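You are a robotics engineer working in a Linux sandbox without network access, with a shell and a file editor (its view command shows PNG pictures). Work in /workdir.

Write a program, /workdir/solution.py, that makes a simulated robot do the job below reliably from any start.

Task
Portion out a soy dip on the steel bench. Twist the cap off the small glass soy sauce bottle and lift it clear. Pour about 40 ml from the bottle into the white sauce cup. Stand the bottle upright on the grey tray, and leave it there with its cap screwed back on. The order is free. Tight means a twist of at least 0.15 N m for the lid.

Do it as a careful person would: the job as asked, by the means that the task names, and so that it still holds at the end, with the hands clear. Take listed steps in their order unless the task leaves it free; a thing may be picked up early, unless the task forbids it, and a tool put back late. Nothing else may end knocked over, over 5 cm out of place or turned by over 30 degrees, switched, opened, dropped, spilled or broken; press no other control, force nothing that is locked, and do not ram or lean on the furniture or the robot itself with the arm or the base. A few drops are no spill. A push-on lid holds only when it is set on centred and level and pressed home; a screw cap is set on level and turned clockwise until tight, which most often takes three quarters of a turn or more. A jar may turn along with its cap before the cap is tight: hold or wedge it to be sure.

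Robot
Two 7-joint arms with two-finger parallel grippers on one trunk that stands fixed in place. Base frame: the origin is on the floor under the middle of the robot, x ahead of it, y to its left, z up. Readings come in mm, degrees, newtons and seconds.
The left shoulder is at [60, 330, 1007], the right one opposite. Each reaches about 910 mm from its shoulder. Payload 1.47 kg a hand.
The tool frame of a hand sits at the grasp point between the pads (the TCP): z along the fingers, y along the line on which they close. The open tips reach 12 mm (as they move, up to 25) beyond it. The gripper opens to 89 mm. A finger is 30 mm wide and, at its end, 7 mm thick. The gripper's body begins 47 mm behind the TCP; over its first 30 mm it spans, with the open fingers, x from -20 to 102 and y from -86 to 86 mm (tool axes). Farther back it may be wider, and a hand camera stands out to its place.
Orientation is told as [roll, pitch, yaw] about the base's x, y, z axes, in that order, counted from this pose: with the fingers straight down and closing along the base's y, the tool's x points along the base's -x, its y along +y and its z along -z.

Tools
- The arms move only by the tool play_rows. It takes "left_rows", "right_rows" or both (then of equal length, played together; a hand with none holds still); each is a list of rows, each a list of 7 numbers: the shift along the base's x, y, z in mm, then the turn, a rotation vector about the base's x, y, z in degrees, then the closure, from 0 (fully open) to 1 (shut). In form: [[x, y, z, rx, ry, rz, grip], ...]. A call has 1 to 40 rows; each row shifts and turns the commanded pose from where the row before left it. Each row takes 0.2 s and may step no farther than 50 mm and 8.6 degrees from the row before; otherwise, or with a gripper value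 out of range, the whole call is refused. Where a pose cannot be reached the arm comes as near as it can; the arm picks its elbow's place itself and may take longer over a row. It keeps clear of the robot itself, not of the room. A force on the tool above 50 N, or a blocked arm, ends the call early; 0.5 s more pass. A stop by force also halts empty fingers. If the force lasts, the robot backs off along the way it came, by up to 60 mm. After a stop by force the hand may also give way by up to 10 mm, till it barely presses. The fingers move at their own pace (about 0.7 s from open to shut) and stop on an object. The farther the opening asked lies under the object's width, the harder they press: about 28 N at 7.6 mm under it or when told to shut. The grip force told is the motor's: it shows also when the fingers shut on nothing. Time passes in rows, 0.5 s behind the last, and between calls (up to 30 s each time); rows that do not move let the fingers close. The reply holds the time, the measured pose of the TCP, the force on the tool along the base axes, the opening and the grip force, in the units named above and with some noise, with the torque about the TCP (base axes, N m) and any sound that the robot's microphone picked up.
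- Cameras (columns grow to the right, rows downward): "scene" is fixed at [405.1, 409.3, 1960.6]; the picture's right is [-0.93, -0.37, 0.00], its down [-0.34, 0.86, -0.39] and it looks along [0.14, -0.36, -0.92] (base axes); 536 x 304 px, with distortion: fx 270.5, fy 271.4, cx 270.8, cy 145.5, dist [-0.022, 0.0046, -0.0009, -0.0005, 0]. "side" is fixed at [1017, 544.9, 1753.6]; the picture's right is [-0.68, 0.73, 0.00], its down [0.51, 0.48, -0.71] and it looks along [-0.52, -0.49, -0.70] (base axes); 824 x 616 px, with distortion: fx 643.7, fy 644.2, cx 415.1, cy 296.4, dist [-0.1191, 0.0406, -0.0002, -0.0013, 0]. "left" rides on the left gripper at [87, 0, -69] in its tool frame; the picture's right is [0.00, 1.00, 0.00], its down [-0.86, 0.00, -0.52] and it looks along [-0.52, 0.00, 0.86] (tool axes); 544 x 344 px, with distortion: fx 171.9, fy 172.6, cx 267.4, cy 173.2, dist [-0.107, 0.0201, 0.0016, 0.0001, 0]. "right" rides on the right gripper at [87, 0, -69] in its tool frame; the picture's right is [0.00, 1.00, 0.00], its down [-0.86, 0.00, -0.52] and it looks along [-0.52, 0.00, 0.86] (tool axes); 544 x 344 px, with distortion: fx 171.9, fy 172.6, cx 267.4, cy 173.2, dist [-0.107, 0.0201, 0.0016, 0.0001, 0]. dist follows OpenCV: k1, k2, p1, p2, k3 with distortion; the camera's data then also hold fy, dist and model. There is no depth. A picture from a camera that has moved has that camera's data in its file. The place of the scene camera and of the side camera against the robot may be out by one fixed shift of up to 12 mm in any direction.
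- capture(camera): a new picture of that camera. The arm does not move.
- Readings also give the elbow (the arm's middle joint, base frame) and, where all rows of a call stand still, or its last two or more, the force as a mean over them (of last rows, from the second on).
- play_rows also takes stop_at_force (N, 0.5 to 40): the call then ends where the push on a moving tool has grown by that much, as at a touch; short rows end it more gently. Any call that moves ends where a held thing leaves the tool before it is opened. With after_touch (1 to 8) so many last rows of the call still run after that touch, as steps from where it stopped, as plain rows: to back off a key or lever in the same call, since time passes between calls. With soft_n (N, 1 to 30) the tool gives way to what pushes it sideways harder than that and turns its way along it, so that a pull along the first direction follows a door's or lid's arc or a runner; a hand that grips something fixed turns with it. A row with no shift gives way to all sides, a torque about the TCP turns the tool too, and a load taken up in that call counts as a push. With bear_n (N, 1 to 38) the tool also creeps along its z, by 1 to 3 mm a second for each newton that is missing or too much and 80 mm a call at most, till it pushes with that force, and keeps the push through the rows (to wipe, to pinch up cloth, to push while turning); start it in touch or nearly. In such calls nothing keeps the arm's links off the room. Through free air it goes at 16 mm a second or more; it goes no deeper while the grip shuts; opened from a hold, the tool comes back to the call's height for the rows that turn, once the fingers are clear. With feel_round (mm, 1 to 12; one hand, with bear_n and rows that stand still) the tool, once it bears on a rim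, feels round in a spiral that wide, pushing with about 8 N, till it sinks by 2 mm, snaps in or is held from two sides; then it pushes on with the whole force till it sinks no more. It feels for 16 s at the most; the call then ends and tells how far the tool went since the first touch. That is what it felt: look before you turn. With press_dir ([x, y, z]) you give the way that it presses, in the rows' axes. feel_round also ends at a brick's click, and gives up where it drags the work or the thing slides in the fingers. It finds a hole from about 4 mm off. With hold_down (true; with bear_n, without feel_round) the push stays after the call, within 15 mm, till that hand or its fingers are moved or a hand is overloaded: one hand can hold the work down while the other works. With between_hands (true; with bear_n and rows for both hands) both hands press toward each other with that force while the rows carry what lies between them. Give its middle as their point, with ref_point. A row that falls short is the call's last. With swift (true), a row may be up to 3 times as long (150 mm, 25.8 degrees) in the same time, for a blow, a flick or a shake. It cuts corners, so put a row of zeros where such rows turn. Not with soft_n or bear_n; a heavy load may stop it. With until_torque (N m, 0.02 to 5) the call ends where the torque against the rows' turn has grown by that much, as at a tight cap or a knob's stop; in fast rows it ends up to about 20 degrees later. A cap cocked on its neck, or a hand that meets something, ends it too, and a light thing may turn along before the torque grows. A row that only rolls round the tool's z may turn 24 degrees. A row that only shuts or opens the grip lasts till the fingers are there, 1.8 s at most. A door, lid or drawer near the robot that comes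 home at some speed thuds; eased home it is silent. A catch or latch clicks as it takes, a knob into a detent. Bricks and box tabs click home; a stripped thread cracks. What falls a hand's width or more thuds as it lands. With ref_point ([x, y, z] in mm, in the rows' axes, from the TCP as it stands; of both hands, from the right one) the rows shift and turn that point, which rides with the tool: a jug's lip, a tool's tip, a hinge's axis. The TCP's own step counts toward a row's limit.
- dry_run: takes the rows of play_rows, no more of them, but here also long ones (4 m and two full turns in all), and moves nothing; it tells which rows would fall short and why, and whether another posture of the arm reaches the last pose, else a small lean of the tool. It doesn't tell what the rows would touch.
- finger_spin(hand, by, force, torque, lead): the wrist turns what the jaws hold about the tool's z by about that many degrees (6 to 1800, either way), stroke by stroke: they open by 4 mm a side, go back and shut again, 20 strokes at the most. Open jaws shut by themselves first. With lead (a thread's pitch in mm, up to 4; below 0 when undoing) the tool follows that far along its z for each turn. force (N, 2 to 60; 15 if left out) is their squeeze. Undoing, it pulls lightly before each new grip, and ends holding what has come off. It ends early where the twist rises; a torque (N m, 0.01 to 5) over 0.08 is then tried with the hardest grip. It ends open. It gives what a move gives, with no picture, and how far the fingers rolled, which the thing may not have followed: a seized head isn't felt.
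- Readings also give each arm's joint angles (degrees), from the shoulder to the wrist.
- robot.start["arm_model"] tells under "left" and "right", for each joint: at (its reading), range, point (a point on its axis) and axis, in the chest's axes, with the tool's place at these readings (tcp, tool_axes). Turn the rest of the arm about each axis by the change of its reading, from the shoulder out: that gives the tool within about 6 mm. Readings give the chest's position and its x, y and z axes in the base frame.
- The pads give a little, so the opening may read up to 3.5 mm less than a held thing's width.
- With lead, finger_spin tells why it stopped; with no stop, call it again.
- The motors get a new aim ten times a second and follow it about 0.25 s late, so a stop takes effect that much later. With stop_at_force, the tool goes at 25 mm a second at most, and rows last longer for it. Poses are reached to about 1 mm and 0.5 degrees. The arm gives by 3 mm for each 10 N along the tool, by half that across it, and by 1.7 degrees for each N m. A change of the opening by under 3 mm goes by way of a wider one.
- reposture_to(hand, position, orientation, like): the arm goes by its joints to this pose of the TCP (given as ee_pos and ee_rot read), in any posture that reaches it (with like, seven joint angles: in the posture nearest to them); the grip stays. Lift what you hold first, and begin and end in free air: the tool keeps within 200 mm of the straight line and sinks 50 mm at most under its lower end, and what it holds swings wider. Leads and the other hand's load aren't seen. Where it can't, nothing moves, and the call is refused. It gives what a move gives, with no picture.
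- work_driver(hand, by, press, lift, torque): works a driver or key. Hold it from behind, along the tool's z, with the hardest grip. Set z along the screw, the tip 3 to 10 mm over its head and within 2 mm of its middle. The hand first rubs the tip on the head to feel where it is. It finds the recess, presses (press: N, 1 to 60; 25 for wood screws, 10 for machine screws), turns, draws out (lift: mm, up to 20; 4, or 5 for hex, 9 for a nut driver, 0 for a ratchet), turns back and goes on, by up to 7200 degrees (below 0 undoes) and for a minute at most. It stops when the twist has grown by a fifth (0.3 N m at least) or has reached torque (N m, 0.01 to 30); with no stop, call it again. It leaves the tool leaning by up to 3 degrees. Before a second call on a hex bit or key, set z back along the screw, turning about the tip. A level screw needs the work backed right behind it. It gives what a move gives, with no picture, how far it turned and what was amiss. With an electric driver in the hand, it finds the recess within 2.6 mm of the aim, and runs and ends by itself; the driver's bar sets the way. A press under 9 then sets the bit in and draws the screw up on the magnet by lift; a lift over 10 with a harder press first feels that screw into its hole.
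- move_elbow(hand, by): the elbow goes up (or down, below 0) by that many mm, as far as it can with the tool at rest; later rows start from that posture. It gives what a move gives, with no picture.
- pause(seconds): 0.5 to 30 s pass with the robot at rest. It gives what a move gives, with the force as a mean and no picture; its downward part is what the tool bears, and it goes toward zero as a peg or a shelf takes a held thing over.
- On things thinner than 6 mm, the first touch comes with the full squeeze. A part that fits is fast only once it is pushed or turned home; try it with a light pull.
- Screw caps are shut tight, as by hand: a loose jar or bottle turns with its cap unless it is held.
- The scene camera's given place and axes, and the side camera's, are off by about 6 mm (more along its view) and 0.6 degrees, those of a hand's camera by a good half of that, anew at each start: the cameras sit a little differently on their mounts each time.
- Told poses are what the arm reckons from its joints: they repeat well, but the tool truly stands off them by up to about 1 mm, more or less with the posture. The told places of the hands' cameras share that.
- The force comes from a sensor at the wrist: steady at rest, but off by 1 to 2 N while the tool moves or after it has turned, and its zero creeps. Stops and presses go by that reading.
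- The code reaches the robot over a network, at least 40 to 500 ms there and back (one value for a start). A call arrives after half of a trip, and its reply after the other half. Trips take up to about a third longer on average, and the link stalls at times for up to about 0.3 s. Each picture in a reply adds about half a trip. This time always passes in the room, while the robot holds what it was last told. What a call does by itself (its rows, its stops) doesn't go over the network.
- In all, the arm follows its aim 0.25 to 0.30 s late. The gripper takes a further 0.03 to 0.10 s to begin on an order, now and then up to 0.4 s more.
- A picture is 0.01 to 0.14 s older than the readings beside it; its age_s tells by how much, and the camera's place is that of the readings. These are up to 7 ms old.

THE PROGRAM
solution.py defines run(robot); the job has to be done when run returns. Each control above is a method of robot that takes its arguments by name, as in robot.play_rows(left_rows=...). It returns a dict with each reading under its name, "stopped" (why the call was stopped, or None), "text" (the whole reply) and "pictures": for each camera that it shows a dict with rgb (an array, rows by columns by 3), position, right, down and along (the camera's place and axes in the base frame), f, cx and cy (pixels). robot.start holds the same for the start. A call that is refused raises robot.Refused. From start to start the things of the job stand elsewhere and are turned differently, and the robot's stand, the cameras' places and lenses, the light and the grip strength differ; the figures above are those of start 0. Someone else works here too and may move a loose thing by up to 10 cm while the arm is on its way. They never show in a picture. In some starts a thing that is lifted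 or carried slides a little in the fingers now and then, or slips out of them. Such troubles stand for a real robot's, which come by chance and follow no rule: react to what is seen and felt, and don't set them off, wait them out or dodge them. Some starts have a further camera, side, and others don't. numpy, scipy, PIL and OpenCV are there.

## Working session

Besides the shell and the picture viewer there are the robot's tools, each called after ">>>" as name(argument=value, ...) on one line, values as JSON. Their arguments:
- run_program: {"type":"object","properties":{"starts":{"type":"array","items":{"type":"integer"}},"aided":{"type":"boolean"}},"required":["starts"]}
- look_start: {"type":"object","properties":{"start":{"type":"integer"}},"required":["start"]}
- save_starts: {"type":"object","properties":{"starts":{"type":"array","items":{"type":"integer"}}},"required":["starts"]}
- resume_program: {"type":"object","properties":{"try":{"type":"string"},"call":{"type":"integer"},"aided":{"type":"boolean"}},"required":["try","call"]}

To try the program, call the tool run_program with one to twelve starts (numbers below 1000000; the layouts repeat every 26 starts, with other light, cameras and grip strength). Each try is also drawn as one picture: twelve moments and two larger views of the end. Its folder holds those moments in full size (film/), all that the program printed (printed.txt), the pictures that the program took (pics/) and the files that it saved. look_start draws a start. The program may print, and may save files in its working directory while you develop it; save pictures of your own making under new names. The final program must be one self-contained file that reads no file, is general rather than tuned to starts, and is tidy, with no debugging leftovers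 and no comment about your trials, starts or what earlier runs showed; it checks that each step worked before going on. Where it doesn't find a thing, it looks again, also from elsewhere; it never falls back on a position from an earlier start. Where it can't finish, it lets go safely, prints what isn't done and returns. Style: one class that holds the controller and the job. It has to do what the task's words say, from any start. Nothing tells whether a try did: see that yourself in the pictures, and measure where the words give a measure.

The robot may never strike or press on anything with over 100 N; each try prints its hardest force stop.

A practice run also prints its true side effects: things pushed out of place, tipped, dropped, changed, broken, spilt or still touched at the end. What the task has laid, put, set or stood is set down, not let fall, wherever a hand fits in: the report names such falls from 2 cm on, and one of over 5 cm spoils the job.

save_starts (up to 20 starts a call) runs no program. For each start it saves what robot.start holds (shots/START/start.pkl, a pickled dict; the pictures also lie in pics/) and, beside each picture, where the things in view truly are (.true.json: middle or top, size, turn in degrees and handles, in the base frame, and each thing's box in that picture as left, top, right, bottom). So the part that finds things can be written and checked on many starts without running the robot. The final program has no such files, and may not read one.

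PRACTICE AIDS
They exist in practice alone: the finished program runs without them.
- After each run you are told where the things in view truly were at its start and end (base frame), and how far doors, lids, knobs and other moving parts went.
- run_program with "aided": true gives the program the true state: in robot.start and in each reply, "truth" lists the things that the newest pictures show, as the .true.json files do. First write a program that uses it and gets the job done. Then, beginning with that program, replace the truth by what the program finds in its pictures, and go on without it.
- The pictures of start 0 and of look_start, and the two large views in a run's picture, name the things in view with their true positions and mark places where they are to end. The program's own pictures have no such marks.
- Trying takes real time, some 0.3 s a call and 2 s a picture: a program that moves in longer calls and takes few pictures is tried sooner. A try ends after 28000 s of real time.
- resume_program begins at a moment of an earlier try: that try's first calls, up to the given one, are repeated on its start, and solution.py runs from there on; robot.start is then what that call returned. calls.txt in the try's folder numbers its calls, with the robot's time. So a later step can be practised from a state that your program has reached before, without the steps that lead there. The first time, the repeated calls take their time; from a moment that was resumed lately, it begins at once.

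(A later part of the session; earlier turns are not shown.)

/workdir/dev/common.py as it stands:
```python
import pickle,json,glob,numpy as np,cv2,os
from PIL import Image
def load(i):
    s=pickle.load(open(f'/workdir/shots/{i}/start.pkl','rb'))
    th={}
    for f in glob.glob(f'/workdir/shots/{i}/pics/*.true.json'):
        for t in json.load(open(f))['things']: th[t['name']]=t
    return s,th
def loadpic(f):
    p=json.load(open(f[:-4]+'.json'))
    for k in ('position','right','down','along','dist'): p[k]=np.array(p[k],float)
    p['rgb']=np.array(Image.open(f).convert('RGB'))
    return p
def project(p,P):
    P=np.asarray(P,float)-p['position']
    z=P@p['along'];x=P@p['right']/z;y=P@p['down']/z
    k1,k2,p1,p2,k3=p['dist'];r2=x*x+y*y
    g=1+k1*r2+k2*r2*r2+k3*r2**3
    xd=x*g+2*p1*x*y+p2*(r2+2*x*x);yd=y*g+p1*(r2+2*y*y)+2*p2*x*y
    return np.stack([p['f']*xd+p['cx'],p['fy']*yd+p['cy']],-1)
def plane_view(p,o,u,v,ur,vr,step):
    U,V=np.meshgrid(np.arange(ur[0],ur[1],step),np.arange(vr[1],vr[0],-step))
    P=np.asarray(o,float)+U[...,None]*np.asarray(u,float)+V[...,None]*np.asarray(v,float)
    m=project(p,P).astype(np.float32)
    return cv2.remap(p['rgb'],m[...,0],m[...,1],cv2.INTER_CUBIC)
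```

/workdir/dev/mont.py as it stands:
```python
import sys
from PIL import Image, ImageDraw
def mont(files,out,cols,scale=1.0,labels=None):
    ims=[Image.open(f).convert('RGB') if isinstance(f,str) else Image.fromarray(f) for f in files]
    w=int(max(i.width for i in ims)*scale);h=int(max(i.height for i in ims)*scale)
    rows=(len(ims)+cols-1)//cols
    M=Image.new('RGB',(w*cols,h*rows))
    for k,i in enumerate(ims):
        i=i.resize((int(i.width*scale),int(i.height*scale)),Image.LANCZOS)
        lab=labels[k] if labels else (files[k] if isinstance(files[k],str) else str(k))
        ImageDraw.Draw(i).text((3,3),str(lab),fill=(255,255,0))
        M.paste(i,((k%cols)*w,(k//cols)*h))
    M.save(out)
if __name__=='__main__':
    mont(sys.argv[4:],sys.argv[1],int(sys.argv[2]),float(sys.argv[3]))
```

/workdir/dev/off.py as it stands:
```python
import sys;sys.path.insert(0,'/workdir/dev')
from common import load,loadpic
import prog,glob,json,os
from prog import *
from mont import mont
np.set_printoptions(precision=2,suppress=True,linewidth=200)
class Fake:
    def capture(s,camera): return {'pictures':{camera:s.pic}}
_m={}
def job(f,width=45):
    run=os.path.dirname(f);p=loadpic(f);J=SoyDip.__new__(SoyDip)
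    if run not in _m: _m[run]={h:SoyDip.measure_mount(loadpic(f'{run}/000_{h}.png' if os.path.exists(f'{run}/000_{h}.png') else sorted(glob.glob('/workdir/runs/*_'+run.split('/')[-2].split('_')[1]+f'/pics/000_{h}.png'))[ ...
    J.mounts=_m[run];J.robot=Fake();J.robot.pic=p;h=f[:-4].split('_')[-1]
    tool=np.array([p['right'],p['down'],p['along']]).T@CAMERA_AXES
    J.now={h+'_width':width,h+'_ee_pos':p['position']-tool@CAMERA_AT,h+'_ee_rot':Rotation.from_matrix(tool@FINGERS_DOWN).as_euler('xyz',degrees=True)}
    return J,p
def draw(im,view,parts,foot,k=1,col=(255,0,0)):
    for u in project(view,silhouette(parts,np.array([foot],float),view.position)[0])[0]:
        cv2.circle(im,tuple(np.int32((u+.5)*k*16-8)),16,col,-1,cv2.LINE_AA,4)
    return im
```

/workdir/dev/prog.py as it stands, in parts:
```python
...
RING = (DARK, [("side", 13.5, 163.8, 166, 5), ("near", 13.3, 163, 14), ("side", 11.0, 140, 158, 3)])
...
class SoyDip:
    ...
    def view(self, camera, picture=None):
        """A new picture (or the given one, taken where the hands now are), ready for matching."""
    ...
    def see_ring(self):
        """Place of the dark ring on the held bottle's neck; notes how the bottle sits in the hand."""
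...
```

```bash
cd /workdir; ls runs/009_start0; cut -c1-290 runs/009_start0/log.txt | sed 's/sau\[633, -220, 964\]y-4t0//; s/stopped in row//; s/the force on the tool changed.*/FORCE/'
```

```text
calls.txt
film
film.png
log.txt
pics
printed.txt
solution.py
      climb [ 87.1  -2.2 -66.1] 0.78
      climb [ 87.3  -2.4 -66.4] 1.13
      climb [ 84.9  -0.2 -71.6] 0.73
      climb [ 85.1  -0.3 -71.9] 1.05
#1 2.1 l repo 0 {'hand': 'left'} [450.2, 280.4, 1290.0] q [  15    1   -8   58    0  120 -157] F [-0.6, -0.2, 0.6] Tz -0.01 w 88.9 88.9 0.1 soy[577, 53, 1031]y80t0  lid[577, 53, 1117]y80t0 
#2 4.9 r repo 0 {'hand': 'right'} [519.4, -180.1, 1240.7] q [ 16 -20  -5 108  22  60 -40] F [-0.2, 0.2, 0.0] Tz 0.03 w 88.9 88.9 0.1 soy[577, 53, 1031]y80t0  lid[577, 53, 1117]y80t0 
#3 cap left
#4 cap right
  > find_tray
  < find_tray None cpu 0.6 (array([680., 300.,   0.]), array([610., 300., 944.]))
  > scan
  < scan [578.  51. 940.] cpu 0.9 
  > scan
  < scan [ 627. -215.  940.] cpu 0.6 
  > take_bottle
#5 9.0 r play 6  [549.0, -60.4, 1176.3] q [ 33  -7 -20 115  74  58 -99] F [-0.4, 0.2, 0.0] Tz 0.04 w 88.9 88.9 0.0 soy[577, 53, 1031]y80t0  lid[577, 53, 1117]y80t0 
  > sight
#6 cap right
      climb [577.4  53.4 940. ] 1.06
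      climb [577.3  53.2 940. ] 1.33
  < sight [577.3  53.2 940. ] cpu 0.0 
#7 10.6 r play 4  [549.4, -58.5, 1045.1] q [  31    3  -22  127   97   66 -129] F [-0.4, 0.3, -0.2] Tz 0.03 w 88.9 88.9 0.0 soy[577, 53, 1031]y80t0  lid[577, 53, 1117]y80t0 
  > sight
#8 cap right
      climb [577.1  53.  940. ] 0.77
      climb [576.8  52.3 940. ] 0.95
  < sight [576.8  52.3 940. ] cpu 0.0 
#9 11.8 r play 2  [562.1, -5.9, 1025.0] q [  33    9  -19  122  104   63 -132] F [-0.3, 0.1, 0.3] Tz 0.06 w 88.9 88.9 0.1 soy[577, 53, 1031]y80t0  lid[577, 53, 1117]y80t0 
  > sight
#10 cap right
      climb [577.9  57.5 940. ] 0.93
      climb [577.4  57.1 940. ] 0.97
  < sight [577.4  57.1 940. ] cpu 0.0 
#11 13.5 r play 4  [576.9, 53.0, 1024.7] q [  40   15  -19  115  109   59 -130] F [-0.3, 0.3, 0.1] Tz 0.04 w 88.9 88.9 0.0 soy[577, 53, 1031]y80t0  lid[577, 53, 1117]y80t0 
#12 15.2 r play 1  [576.8, 53.4, 1025.1] q [  40   15  -19  115  109   59 -130] F [-0.25, 0.11, 0.09] Tz 0.05 w 88.9 45.1 28.4 soy[577, 53, 1031]y81t0  lid[577, 53, 1117]y81t0 
  < take_bottle None cpu 0.1 
#13 16.7 r play 4  [576.7, 53.3, 1094.8] q [  41    9  -19  112  103   55 -121] F [-0.4, 0.4, -2.4] Tz 0.04 w 88.9 45.1 27.2 soy[577, 53, 1101]y81t0  lid[577, 53, 1187]y81t0 
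  > see_ring
#14 cap right
      climb [ -1.7   0.  -85.6] 1.05
      climb [ -1.7   0.  -85.8] 1.20
  < see_ring [ 577.2   55.6 1171.3] cpu 0.0 (84, 10)
  > stand_bottle
#15 19.3 r play 9  [608.5, 295.9, 1099.2] q [  54   42  -13   65  110   26 -107] F [-0.1, 0.1, -2.2] Tz 0.08 w 88.9 45.1 28.0 soy[609, 296, 1105]y74t0  lid[609, 295, 1191]y74t0 
#16 cap left
  > find_tray
      climb [663.  300.   -3.4] 0.73
  < find_tray None cpu 0.0 (array([680., 300.,   0.]), array([610., 300., 944.]))
  > see_ring
#17 cap right
      climb [ -1.6   0.  -86.4] 1.05
      climb [ -1.    0.2 -86.6] 1.21
  < see_ring [ 609.5  298.8 1174.9] cpu 0.0 (np.float64(86.64296558149687), np.float64(10.746229561254147))
#18 21.2 r play 4  [609.4, 295.7, 1056.9] q [  53   43  -11   67  115   27 -114] F [-0.3, 0.3, -2.4] Tz 0.03 w 88.9 45.1 28.1 soy[609, 295, 1063]y74t1  lid[610, 296, 1149]y74t1 
  > see_ring
#19 cap right
      climb [ -1.    0.1 -86.3] 1.06
      climb [ -0.3   0.3 -86.7] 1.22
  < see_ring [ 610.5  299.4 1132.4] cpu 0.0 (np.float64(86.64296558149687), np.float64(10.746229561254147))
#20 24.9 r play 17 {'stop_at_force': 2.5} [609.5, 296.1, 1029.4] q [  53   45  -10   68  119   28 -119] F [0.0, 0.3, -0.2] Tz -0.03 w 88.9 45.1 28.3 soy[609, 296, 1036]y74t1  lid[610, 297, 1122]y74t1 [' 15 (right hand): FORCE
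#21 25.9 r play 2 {'stop_at_force': 20} [609.5, 296.1, 1029.4] q [  53   45  -10   68  119   28 -119] F [0.08, 0.09, 0.06] Tz -0.01 w 88.9 45.1 27.9 soy[609, 296, 1036]y74t1  lid[610, 297, 1122]y74t1 
#22 27.0 r play 1  [609.5, 296.1, 1029.4] q [  53   45  -10   68  119   28 -119] F [-0.01, 0.01, 0.03] Tz 0.01 w 88.9 58.1 0.1 soy[609, 295, 1035]y74t0  lid[609, 295, 1121]y74t0 
  > see_ring
#23 cap right
      climb [ -2.4   0.8 -86. ] 1.09
      climb [ -2.1   0.8 -86. ] 1.24
  < see_ring [ 609.5  298.1 1105.7] cpu 0.0 (np.float64(86.64296558149687), np.float64(10.746229561254147))
#24 28.1 r play 2  [607.5, 294.4, 1023.6] q [  51   45   -9   71  132   33 -132] F [-0.1, 0.2, 0.3] Tz -0.02 w 88.9 58.1 0.1 soy[609, 295, 1035]y74t0  lid[609, 295, 1121]y74t0 
#25 29.9 r play 1  [607.7, 294.0, 1023.3] q [  51   45   -9   71  132   33 -132] F [0.07, 0.06, 0.25] Tz -0.01 w 88.9 45.1 27.7 soy[608, 295, 1036]y74t0  lid[608, 295, 1122]y74t0 
  < stand_bottle None cpu 0.2 
  > uncap
  > take_cap
  > see_ring
#26 cap right
      climb [  2.    0.  -79.7] 1.01
      climb [  2.2   0.3 -79.6] 1.09
  < see_ring [ 609.5  299.8 1106.4] cpu 0.0 (79.0, 5.0)
#27 31.7 l play 5  [609.7, 300.3, 1177.9] q [   8   25   -9   48    4  107 -164] F [-0.9, -0.1, 1.4] Tz 0.0 w 42.5 45.1 0.0 soy[608, 295, 1036]y74t0  lid[608, 295, 1122]y74t0 
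#28 33.1 l play 4  [609.1, 300.1, 1177.2] q [ 14  25 -19  49   8 107 -74] F [-5.4, -0.1, 4.4] Tz 0.01 w 42.5 45.1 0.1 soy[608, 295, 1036]y74t0  lid[608, 295, 1122]y74t0 
#29 cap left
#30 34.7 l play 4  [609.2, 299.6, 1177.7] q [   9   24  -10   49    4  106 -163] F [-0.8, 0.3, 0.5] Tz 0.01 w 42.5 45.1 0.0 soy[608, 295, 1036]y74t0  lid[608, 295, 1122]y74t0 
#31 cap left
      climb [607.  296.  941.4] 2.21
      climb [606.9 295.9 941.5] 2.56
#32 36.1 l play 3  [607.1, 295.7, 1133.5] q [  11   17  -10   66    3   95 -162] F [-1.3, -0.1, 0.9] Tz -0.01 w 42.5 45.1 0.1 soy[608, 295, 1036]y74t0  lid[608, 295, 1122]y74t0 
  < take_cap None cpu 0.1 [ 606.9  295.9 1133. ]
#33 37.4 l play 1  [607.1, 295.8, 1133.2] q [  11   17  -10   67    3   95 -162] F [-0.76, -0.71, 0.84] Tz 0.0 w 27.3 45.1 27.7 soy[608, 296, 1036]y74t0  lid[608, 296, 1122]y74t0 
#34 38.8 l play 4  [607.0, 295.8, 1133.5] q [  12   17  -12   67    3   95 -143] F [-1.4, -2.1, 1.9] Tz -0.11 w 27.3 45.1 28.1 soy[608, 296, 1036]y74t0  lid[607, 296, 1122]y94t0 
#35 42.6 l play 16  [606.8, 295.7, 1136.4] q [ 39  24 -53  65  19  98 154] F [-0.5, -0.4, 0.7] Tz 0.01 w 27.3 45.1 28.1 soy[608, 295, 1036]y74t0  lid[608, 296, 1125]y40t0 
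#36 44.9 l play 8 {'stop_at_force': 4} [606.7, 296.5, 1156.6] q [ 36  26 -52  59  21 103 154] F [0.0, 0.1, -0.3] Tz -0.01 w 27.3 45.1 27.9 soy[608, 295, 1036]y74t0  lid[607, 296, 1145]y40t0 
#37 45.7 l play 1  [607.4, 295.9, 1180.6] q [ 30  30 -50  48  24 109 154] F [0.1, 0.2, -0.7] Tz 0.0 w 27.3 45.1 28.0 soy[608, 295, 1036]y74t0  lid[608, 296, 1169]y40t0 
#38 47.3 l play 5  [566.6, 416.6, 1197.7] q [ 25  21 -53  57  18 108 141] F [-0.3, 0.7, -0.3] Tz -0.01 w 27.3 45.1 27.9 soy[608, 295, 1036]y74t0  lid[567, 416, 1186]y40t0 
  > see_ring
#39 cap right
      climb [  1.3   0.3 -79.3] 1.02
      climb [ -0.2   0.3 -79.2] 1.16
  < see_ring [ 608.8  297.5 1106.7] cpu 0.0 (79.0, 5.0)
  < uncap None cpu 0.2 
#40 48.9 r play 4  [607.7, 294.7, 1093.4] q [  52   41   -9   68  122   28 -121] F [-0.2, 0.2, -2.5] Tz -0.04 w 27.3 45.1 27.7 soy[608, 296, 1106]y74t0  lid[567, 416, 1186]y40t0 
  > see_ring
#41 cap right
      climb [  1.7  -0.2 -79. ] 0.97
      climb [  0.9  -0.2 -79.1] 1.09
  < see_ring [ 609.5  299.2 1177. ] cpu 0.1 (79.0, 5.0)
  > pour
#42 54.3 r play 23  [549.7, -192.3, 1089.2] q [ 27 -12 -30 134  87  59 -86] F [-0.2, 0.2, -2.3] Tz -0.04 w 27.3 45.1 27.5 soy[557, -194, 1099]y64t35  lid[567, 416, 1186]y40t0 
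  > sight
#43 cap right
      climb [ 633.8 -219.7  940. ] 1.01
      climb [ 633.8 -219.7  940. ] 1.14
  < sight [ 633.8 -219.7  940. ] cpu 0.0 
  > see_ring
#44 cap right
      climb [  2.4  -0.5 -79.3] 0.94
      climb [  3.1  -0.7 -79.5] 1.11
  < see_ring [ 598.9 -201.6 1156. ] cpu 0.0 (np.float64(79.4165899621119), np.float64(2.89906673568775))
#45 55.6 r play 1  [557.3, -196.4, 1089.6] q [ 27 -11 -31 134  90  59 -88] F [-0.2, 0.0, -2.2] Tz -0.02 w 27.3 45.1 28.1 soy[565, -198, 1099]y62t34  lid[567, 416, 1186]y40t0 
  > tip
#46 57.5 r play 6  [531.8, -187.0, 1023.0] q [ 26 -11 -26 137  79  52 -52] F [-0.1, 0.0, -2.3] Tz -0.02 w 27.3 45.1 27.9 soy[543, -190, 1027]y61t67  lid[567, 416, 1186]y40t0 
  < tip None cpu 0.0 ((35, 68, 7), 0.0)
  > see_ring
#47 cap right
      climb [ -1.6  -0.3 -78.7] 0.86
      climb [ -1.4  -0.2 -78.8] 0.86
      climb [ -2.5  -0.4 -78.8] 1.03
  < see_ring [ 606.1 -211.4 1053.6] cpu 0.2 (np.float64(78.76263774671801), np.float64(4.605612087109902))
#48 60.9 r play 12 {'stop_at_force': 20} [532.0, -187.0, 1023.1] q [ 26 -11 -26 137  79  52 -51] F [0.02, -0.01, -2.41] Tz 0.02 w 27.3 45.1 28.1 soy[543, -190, 1028]y61t67  lid[567, 416, 1186]y40t0 
  > tip
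#49 62.5 r play 5  [530.1, -186.6, 1014.5] q [ 25  -7 -28 134  76  58 -44] F [0.0, -0.1, -2.3] Tz 0.0 w 27.3 45.1 27.7 soy[542, -190, 1017]y66t75  lid[567, 416, 1186]y40t0 
  < tip None cpu 0.0 ((68.0, 75.0, 1.6), 0.0)
  > see_ring
#50 cap right
      climb [ -0.7  -0.3 -78.8] 0.84
      climb [ -0.6  -0.3 -78.8] 0.85
      climb [ -0.8  -0.2 -78.5] 1.02
  < see_ring [ 608.2 -210.7 1034.9] cpu 0.2 (np.float64(78.76263774671801), np.float64(4.605612087109902))
#51 64.6 r play 6 {'stop_at_force': 20} [530.0, -186.2, 1014.7] q [ 25  -7 -28 134  76  58 -45] F [-0.04, 0.0, -2.42] Tz -0.01 w 27.3 45.1 28.0 soy[542, -189, 1017]y66t75  lid[567, 416, 1186]y40t0 
  > tip
#52 65.6 r play 2  [528.8, -186.0, 1011.6] q [ 25  -6 -28 134  75  60 -42] F [0.1, -0.1, -2.6] Tz 0.02 w 27.3 45.1 27.7 soy[541, -189, 1014]y67t78  lid[567, 416, 1186]y40t0 
  < tip None cpu 0.0 ((75.0, np.float64(77.95877969259432), 1.6), np.float64(-0.8849557522123705))
  > see_ring
#53 cap right
      climb [ -1.   -0.3 -78.4] 0.86
      climb [  5.5  -1.7 -78.8] 0.89
      climb [  5.9  -2.  -78.9] 1.07
  < see_ring [ 610.1 -205.3 1023.3] cpu 0.1 (np.float64(78.70091337599999), np.float64(0.569352155912207))
#54 67.7 r play 6 {'stop_at_force': 20} [528.7, -185.8, 1011.5] q [ 25  -6 -28 134  75  60 -42] F [0.02, -0.03, -2.34] Tz 0.0 w 27.3 45.1 27.6 soy[541, -189, 1013]y67t78  lid[567, 416, 1186]y40t0 
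  > tip
#55 68.9 r play 3  [526.8, -185.4, 1008.3] q [ 25  -8 -27 136  78  56 -42] F [0.1, 0.0, -2.1] Tz 0.02 w 27.3 45.1 27.7 soy[539, -189, 1010]y63t78  lid[567, 416, 1186]y40t0 
  < tip None cpu 0.0 ((np.float64(77.95877969259432), np.float64(80.40521658127619), 1.6), np.float64(6.194690265486751))
  > see_ring
#56 cap right
      climb [ -2.7  -0.2 -79.4] 0.80
      climb [  0.   -2.  -79.5] 0.86
      climb [  0.1  -1.9 -79.7] 1.02
  < see_ring [ 605.9 -209.5 1019. ] cpu 0.2 (np.float64(78.70091337599999), np.float64(0.569352155912207))
#57 71.0 r play 6 {'stop_at_force': 20} [527.0, -185.8, 1008.3] q [ 25  -8 -27 136  78  56 -42] F [0.04, 0.01, -2.37] Tz 0.0 w 27.3 45.1 27.7 soy[539, -190, 1010]y63t78  lid[567, 416, 1186]y40t0 
  > tip
#58 72.1 r play 2  [527.0, -185.4, 1009.5] q [ 25  -8 -27 135  77  58 -39] F [-0.1, -0.1, -2.4] Tz -0.02 w 27.3 45.1 27.7 soy[539, -189, 1011]y64t81  lid[567, 416, 1186]y40t0 
  < tip None cpu 0.0 ((np.float64(80.40521658127619), np.float64(83.04378202142524), 1.6), np.float64(3.539823008849561))
  > see_ring
#59 cap right
      climb [  1.6  -1.4 -79. ] 0.78
      climb [ -7.    0.  -78.8] 0.84
      climb [ -7.4  -0.4 -78.7] 0.96
  < see_ring [ 604.9 -215.5 1020.9] cpu 0.2 (np.float64(78.41567688041897), np.float64(5.584517655569576))
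#60 74.2 r play 6 {'stop_at_force': 20} [527.0, -185.3, 1009.5] q [ 25  -8 -27 135  77  58 -39] F [-0.02, 0.02, -2.4] Tz -0.01 w 27.3 45.1 28.1 soy[539, -189, 1011]y64t81  lid[567, 416, 1186]y40t0 
  > tip
#61 75.9 r play 5  [525.8, -185.6, 1014.5] q [ 24  -4 -29 131  72  66 -33] F [-0.1, 0.0, -2.4] Tz -0.01 w 27.3 45.1 27.3 soy[538, -188, 1015]y70t86  lid[567, 416, 1186]y40t0 
  < tip None cpu 0.0 ((np.float64(83.04378202142524), np.float64(85.87447601304144), 1.6), np.float64(0.8849557522124099))
  > see_ring
#62 cap right
      climb [  0.3   0.3 -77.7] 0.84
      climb [  0.1   0.2 -77.7] 0.85
      climb [  0.2   0.2 -77.6] 1.03
  < see_ring [ 607.3 -209.7 1019. ] cpu 0.1 (np.float64(78.41567688041897), np.float64(5.584517655569576))
#63 78.0 r play 6 {'stop_at_force': 20} [526.5, -185.6, 1014.9] q [ 24  -4 -29 130  72  66 -33] F [0.01, 0.03, -2.14] Tz 0.0 w 27.3 45.1 28.0 soy[539, -189, 1015]y70t86  lid[567, 416, 1186]y40t0 
  > tip
#64 78.8 r play 1  [526.3, -185.4, 1016.8] q [ 23  -3 -29 130  72  67 -32] F [0.1, -0.1, -2.1] Tz 0.01 w 27.3 45.1 27.8 soy[538, -188, 1017]y71t87  lid[567, 416, 1186]y40t0 
  < tip None cpu 0.0 ((np.float64(85.87447601304144), np.float64(87.04005589194223), 1.6), np.float64(23.893805309734518))
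  > see_ring
#65 cap right
      climb [ -0.1  -0.3 -77.4] 0.88
      climb [  0.   -0.2 -77.4] 0.88
      climb [  0.1  -0.5 -77.6] 1.08
  < see_ring [ 607.9 -209.7 1019.3] cpu 0.2 (np.float64(78.41567688041897), np.float64(5.584517655569576))
#66 80.9 r play 6 {'stop_at_force': 20} [526.2, -185.2, 1016.7] q [ 23  -3 -29 130  72  67 -32] F [0.03, -0.01, -1.99] Tz 0.02 w 27.3 45.1 27.8 soy[538, -188, 1017]y71t87  lid[567, 416, 1186]y40t0 
  > tip
#67 82.3 r play 4  [529.0, -186.2, 1014.6] q [ 24  -7 -28 134  75  59 -44] F [-0.1, -0.1, -2.0] Tz 0.02 w 27.3 45.1 27.4 soy[541, -189, 1017]y66t75  lid[567, 416, 1186]y40t0 
  < tip None cpu 0.0 ((np.float64(87.04005589194223), np.float64(75.04005589194223), 5), np.float64(37.16814159292037))
#68 85.3 r play 12 {'stop_at_force': 20} [529.2, -186.5, 1014.7] q [ 24  -7 -28 134  75  59 -44] F [-0.01, 0.07, -1.99] Tz -0.01 w 27.3 45.1 27.5 soy[541, -190, 1017]y66t75  lid[567, 416, 1186]y40t0 
  > tip
#69 87.6 r play 8  [555.8, -196.5, 1089.0] q [ 25 -11 -29 132  87  59 -85] F [-0.3, 0.1, -2.3] Tz -0.01 w 27.3 45.1 27.8 soy[563, -198, 1099]y64t35  lid[567, 416, 1186]y40t0 
  < tip None cpu 0.0 ((np.float64(75.04005589194223), 35, 7), np.float64(37.16814159292037))
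  > see_ring
#70 cap right
      climb [  2.7  -0.3 -79.1] 1.04
      climb [  1.   -0.3 -78.8] 1.26
  < see_ring [ 603.9 -208.2 1156.8] cpu 0.1 (np.float64(78.41567688041897), np.float64(5.584517655569576))
  > tip
#71 89.5 r play 6  [607.3, -203.5, 1089.0] q [  25   -5  -28  130  106   56 -130] F [-0.3, 0.3, -2.4] Tz -0.04 w 27.3 45.1 28.1 soy[608, -203, 1101]y56t1  lid[567, 416, 1186]y40t0 
  < tip None cpu 0.0 ((35, 0, 7), np.float64(37.16814159292037))
  < pour None cpu 1.4 
  > stand_bottle
#72 93.6 r play 17  [606.6, 297.2, 1093.2] q [  52   41   -8   67  120   28 -119] F [-0.1, 0.0, -2.0] Tz 0.01 w 27.3 44.0 24.1 soy[607, 298, 1105]y83t1  lid[567, 416, 1186]y40t0 
#73 cap left
  > find_tray
      climb [673.1 300.7  -2.1] 0.65
  < find_tray None cpu 0.0 (array([680., 300.,   0.]), array([610., 300., 944.]))
  > see_ring
#74 cap right
      climb [ -1.3  -0.3 -80.8] 0.96
      climb [ -0.2  -0.3 -81. ] 1.15
  < see_ring [ 608.1  300.7 1174.8] cpu 0.1 (np.float64(81.03163355293997), np.float64(5.7142111454231515))
#75 95.3 r play 4  [607.6, 296.5, 1051.1] q [  51   43   -8   69  126   30 -127] F [-0.3, 0.2, -2.0] Tz -0.02 w 27.3 44.0 24.6 soy[608, 297, 1063]y83t0  lid[567, 416, 1186]y40t0 
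  > see_ring
#76 cap right
      climb [  0.7   0.3 -80.7] 1.02
      climb [  0.2   0.1 -80.5] 1.17
  < see_ring [ 608.7  300.3 1133.2] cpu 0.1 (np.float64(81.03163355293997), np.float64(5.7142111454231515))
#77 99.0 r play 17 {'stop_at_force': 2.5} [608.0, 296.5, 1024.1] q [  50   45   -7   70  129   32 -131] F [0.1, -0.1, -0.3] Tz 0.0 w 27.3 44.0 24.5 soy[608, 297, 1036]y83t0  lid[567, 416, 1186]y40t0 [' 14 (right hand): FORCE
#78 100.0 r play 2 {'stop_at_force': 20} [608.0, 296.5, 1024.1] q [  50   45   -7   70  129   32 -131] F [0.04, -0.01, -0.1] Tz 0.0 w 27.3 44.0 24.8 soy[608, 297, 1036]y83t0  lid[567, 416, 1186]y40t0 
#79 101.1 r play 1  [608.0, 296.5, 1024.1] q [  50   45   -7   70  129   32 -131] F [0.05, 0.03, -0.03] Tz 0.02 w 27.3 57.6 0.0 soy[608, 296, 1035]y83t0  lid[567, 416, 1186]y40t0 
  > see_ring
#80 cap right
      climb [ -1.   -0.2 -80.4] 1.09
      climb [ -1.5  -0.1 -80.3] 1.26
  < see_ring [ 608.8  298.7 1106.5] cpu 0.1 (np.float64(81.03163355293997), np.float64(5.7142111454231515))
#81 102.1 r play 1  [606.7, 294.9, 1022.7] q [  50   45   -7   71  130   32 -131] F [0.1, 0.2, 0.1] Tz -0.01 w 27.3 57.6 0.1 soy[608, 296, 1035]y83t0  lid[567, 416, 1186]y40t0 
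#82 103.6 r play 1  [606.6, 294.8, 1023.7] q [  50   45   -7   71  130   32 -131] F [0.11, 0.2, 0.11] Tz 0.0 w 27.3 44.0 27.3 soy[607, 296, 1036]y84t0  lid[567, 416, 1186]y40t0 
  < stand_bottle None cpu 0.3 
  > recap
  > see_ring
#83 cap right
      climb [  2.7   0.5 -80.3] 0.97
      climb [  4.4   1.1 -80.5] 1.15
  < see_ring [ 609.   303.2 1105.8] cpu 0.1 (np.float64(80.41469242802701), np.float64(1.9284650142713535))
#84 105.8 l play 6  [606.3, 300.7, 1163.0] q [ 33  26 -49  56  20 104 154] F [0.2, 0.4, 0.4] Tz -0.01 w 27.3 44.0 28.4 soy[607, 296, 1036]y84t0  lid[607, 301, 1151]y40t0 
#85 107.7 l play 18 {'stop_at_force': 3} [606.7, 301.3, 1152.3] q [ 35  25 -50  60  19 101 154] F [0.0, -0.2, 0.3] Tz 0.0 w 27.3 44.0 28.1 soy[607, 296, 1035]y84t0  lid[607, 301, 1141]y40t0 [' 6 (left hand): FORCE
#86 124.9 l play 2 {'bear_n': 6, 'feel_round': 5} [600.6, 302.7, 1147.5] q [ 37  22 -49  65  17  98 150] F [-0.76, -0.71, 5.64] Tz 0.01 w 27.3 44.0 27.7 soy[608, 296, 1036]y84t1  lid[601, 302, 1136]y36t1 ['the left tool went since the first touch: [-5.9, 1.7, -4.5]'
#87 130.5 l play 15 {'until_torque': 0.2} [600.7, 303.4, 1147.4] q [ 15  16 -16  67   5  95 -66] F [-2.5, 0.5, 12.9] Tz 0.04 w 27.3 44.0 28.1 soy[605, 298, 1036]y84t1  lid[601, 304, 1136]y171t2 
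#88 134.0 l play 17 {'until_torque': 0.18} [602.5, 305.3, 1148.1] q [  14   16  -15   66    5   96 -113] F [2.6, -0.4, -0.9] Tz 0.01 w 27.3 44.0 27.8 soy[604, 297, 1036]y83t2  lid[603, 306, 1137]y125t1 [' 9 (left hand): the torque grew by the amount as
#89 134.8 l play 1  [602.8, 305.4, 1148.2] q [  13   16  -15   66    5   96 -117] F [3.9, 0.2, -1.4] Tz 0.02 w 27.3 44.0 28.2 soy[603, 297, 1036]y83t3  lid[603, 306, 1137]y120t2 
#90 135.6 l play 1  [602.9, 304.9, 1148.1] q [  13   16  -14   66    5   95 -122] F [5.6, 0.5, -0.4] Tz 0.03 w 27.3 44.0 27.9 soy[603, 297, 1036]y83t3  lid[604, 306, 1137]y115t2 
#91 136.4 l play 1  [603.9, 305.0, 1148.3] q [  12   16  -13   66    5   95 -128] F [5.1, -0.8, -1.0] Tz 0.03 w 27.3 44.0 28.1 soy[603, 297, 1036]y83t3  lid[604, 305, 1137]y110t2 
#92 137.5 l play 1  [603.8, 304.5, 1148.3] q [  12   16  -13   66    5   96 -132] F [6.3, -0.9, -1.9] Tz 0.04 w 27.3 44.0 28.0 soy[602, 298, 1036]y83t3  lid[604, 305, 1137]y105t2 
#93 138.3 l play 1  [603.1, 303.9, 1148.2] q [  11   16  -12   66    4   96 -137] F [6.2, -1.3, -1.9] Tz 0.02 w 27.3 44.0 28.1 soy[602, 298, 1036]y83t3  lid[604, 304, 1137]y100t2 
#94 139.1 l play 1  [603.3, 304.0, 1148.3] q [  11   16  -11   66    4   95 -142] F [7.3, -1.9, -2.6] Tz 0.06 w 27.3 44.0 28.0 soy[602, 298, 1036]y83t3  lid[604, 304, 1137]y95t2 
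```

View /workdir/runs/009_start0/film.png

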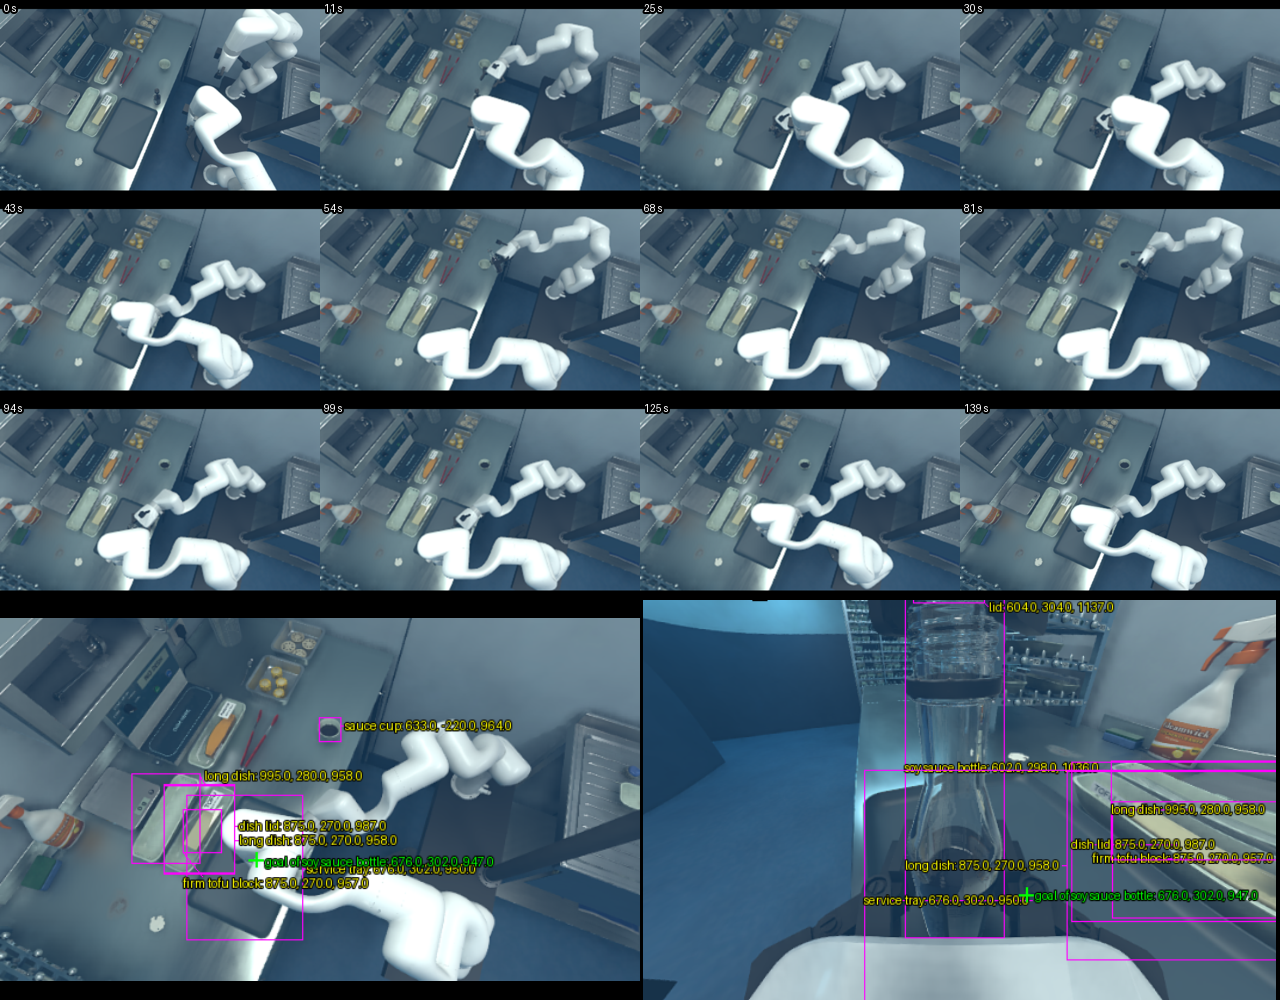

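```bash
cd /workdir && ls runs/009_start0/pics | grep png | tr '\n' ' '; python3 - <<'E'
import sys;sys.path.insert(0,'dev')
from off import *
fs=sorted(glob.glob('runs/009_start0/pics/*_right.png'))
print(len(fs))
ims=[]
T={9:(608,295.3),10:(608,295.3),26:(607,296)}
for i in (9,10,16,18,20,26):
    J,p=job(fs[i]);J.uncapped=i>9;J.grip_height=79;J.grip_pitch=5
    r=J.see_ring();v=J.view('right');k=4
    im=cv2.resize(p['rgb'],None,fx=k,fy=k,interpolation=cv2.INTER_CUBIC)
    if i in T: draw(im,v,RING[1],[*T[i],944],k)
    ims.append(im[0:200*k,200*k:335*k])
mont(ims,'v/m1.png',3)
E
```

```text
000_left.png 000_right.png 000_scene.png 000_side.png 003_left.png 004_right.png 007_right.png 010_right.png 012_right.png 017_right.png 019_left.png 020_right.png 022_right.png 027_right.png 030_right.png 034_left.png 036_left.png 046_right.png 049_right.png 052_right.png 053_right.png 056_right.png 060_right.png 063_right.png 067_right.png 070_right.png 074_right.png 077_right.png 084_right.png 088_left.png 089_right.png 091_right.png 096_right.png 099_right.png 26Traceback (most recent call last):
  File "<stdin>", line 8, in <module>
IndexError: list index out of range
```

View /workdir/v/m1.png

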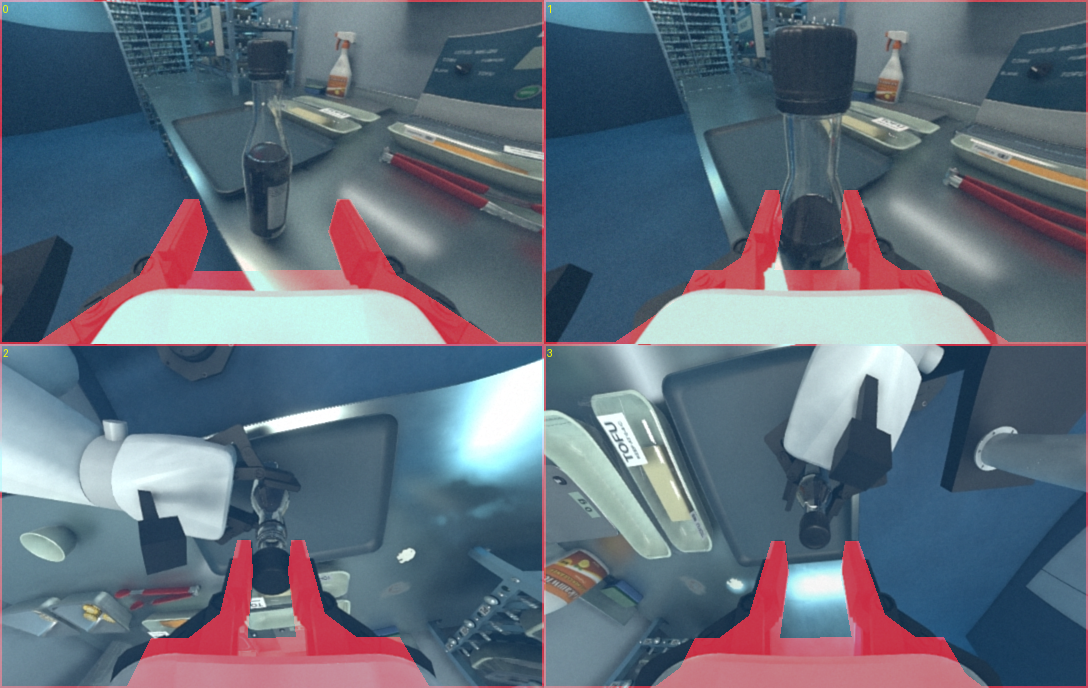

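```bash
cd /workdir && python3 - <<'E'
import sys;sys.path.insert(0,'dev')
from off import *
ims=[]
T={30:(608,295.3),46:(608,295.3),99:(607,296)}
for i in (30,46,99,56,63,70):
    J,p=job(f'runs/009_start0/pics/{i:03d}_right.png');v=J.view('right');k=4
    im=cv2.resize(p['rgb'],None,fx=k,fy=k,interpolation=cv2.INTER_CUBIC)
    if i in T: draw(im,v,RING[1],[*T[i],944],k)
    ims.append(im[0:170*k,200*k:335*k])
mont(ims,'v/m2.png',3)
E
```

```text
(no output)
```

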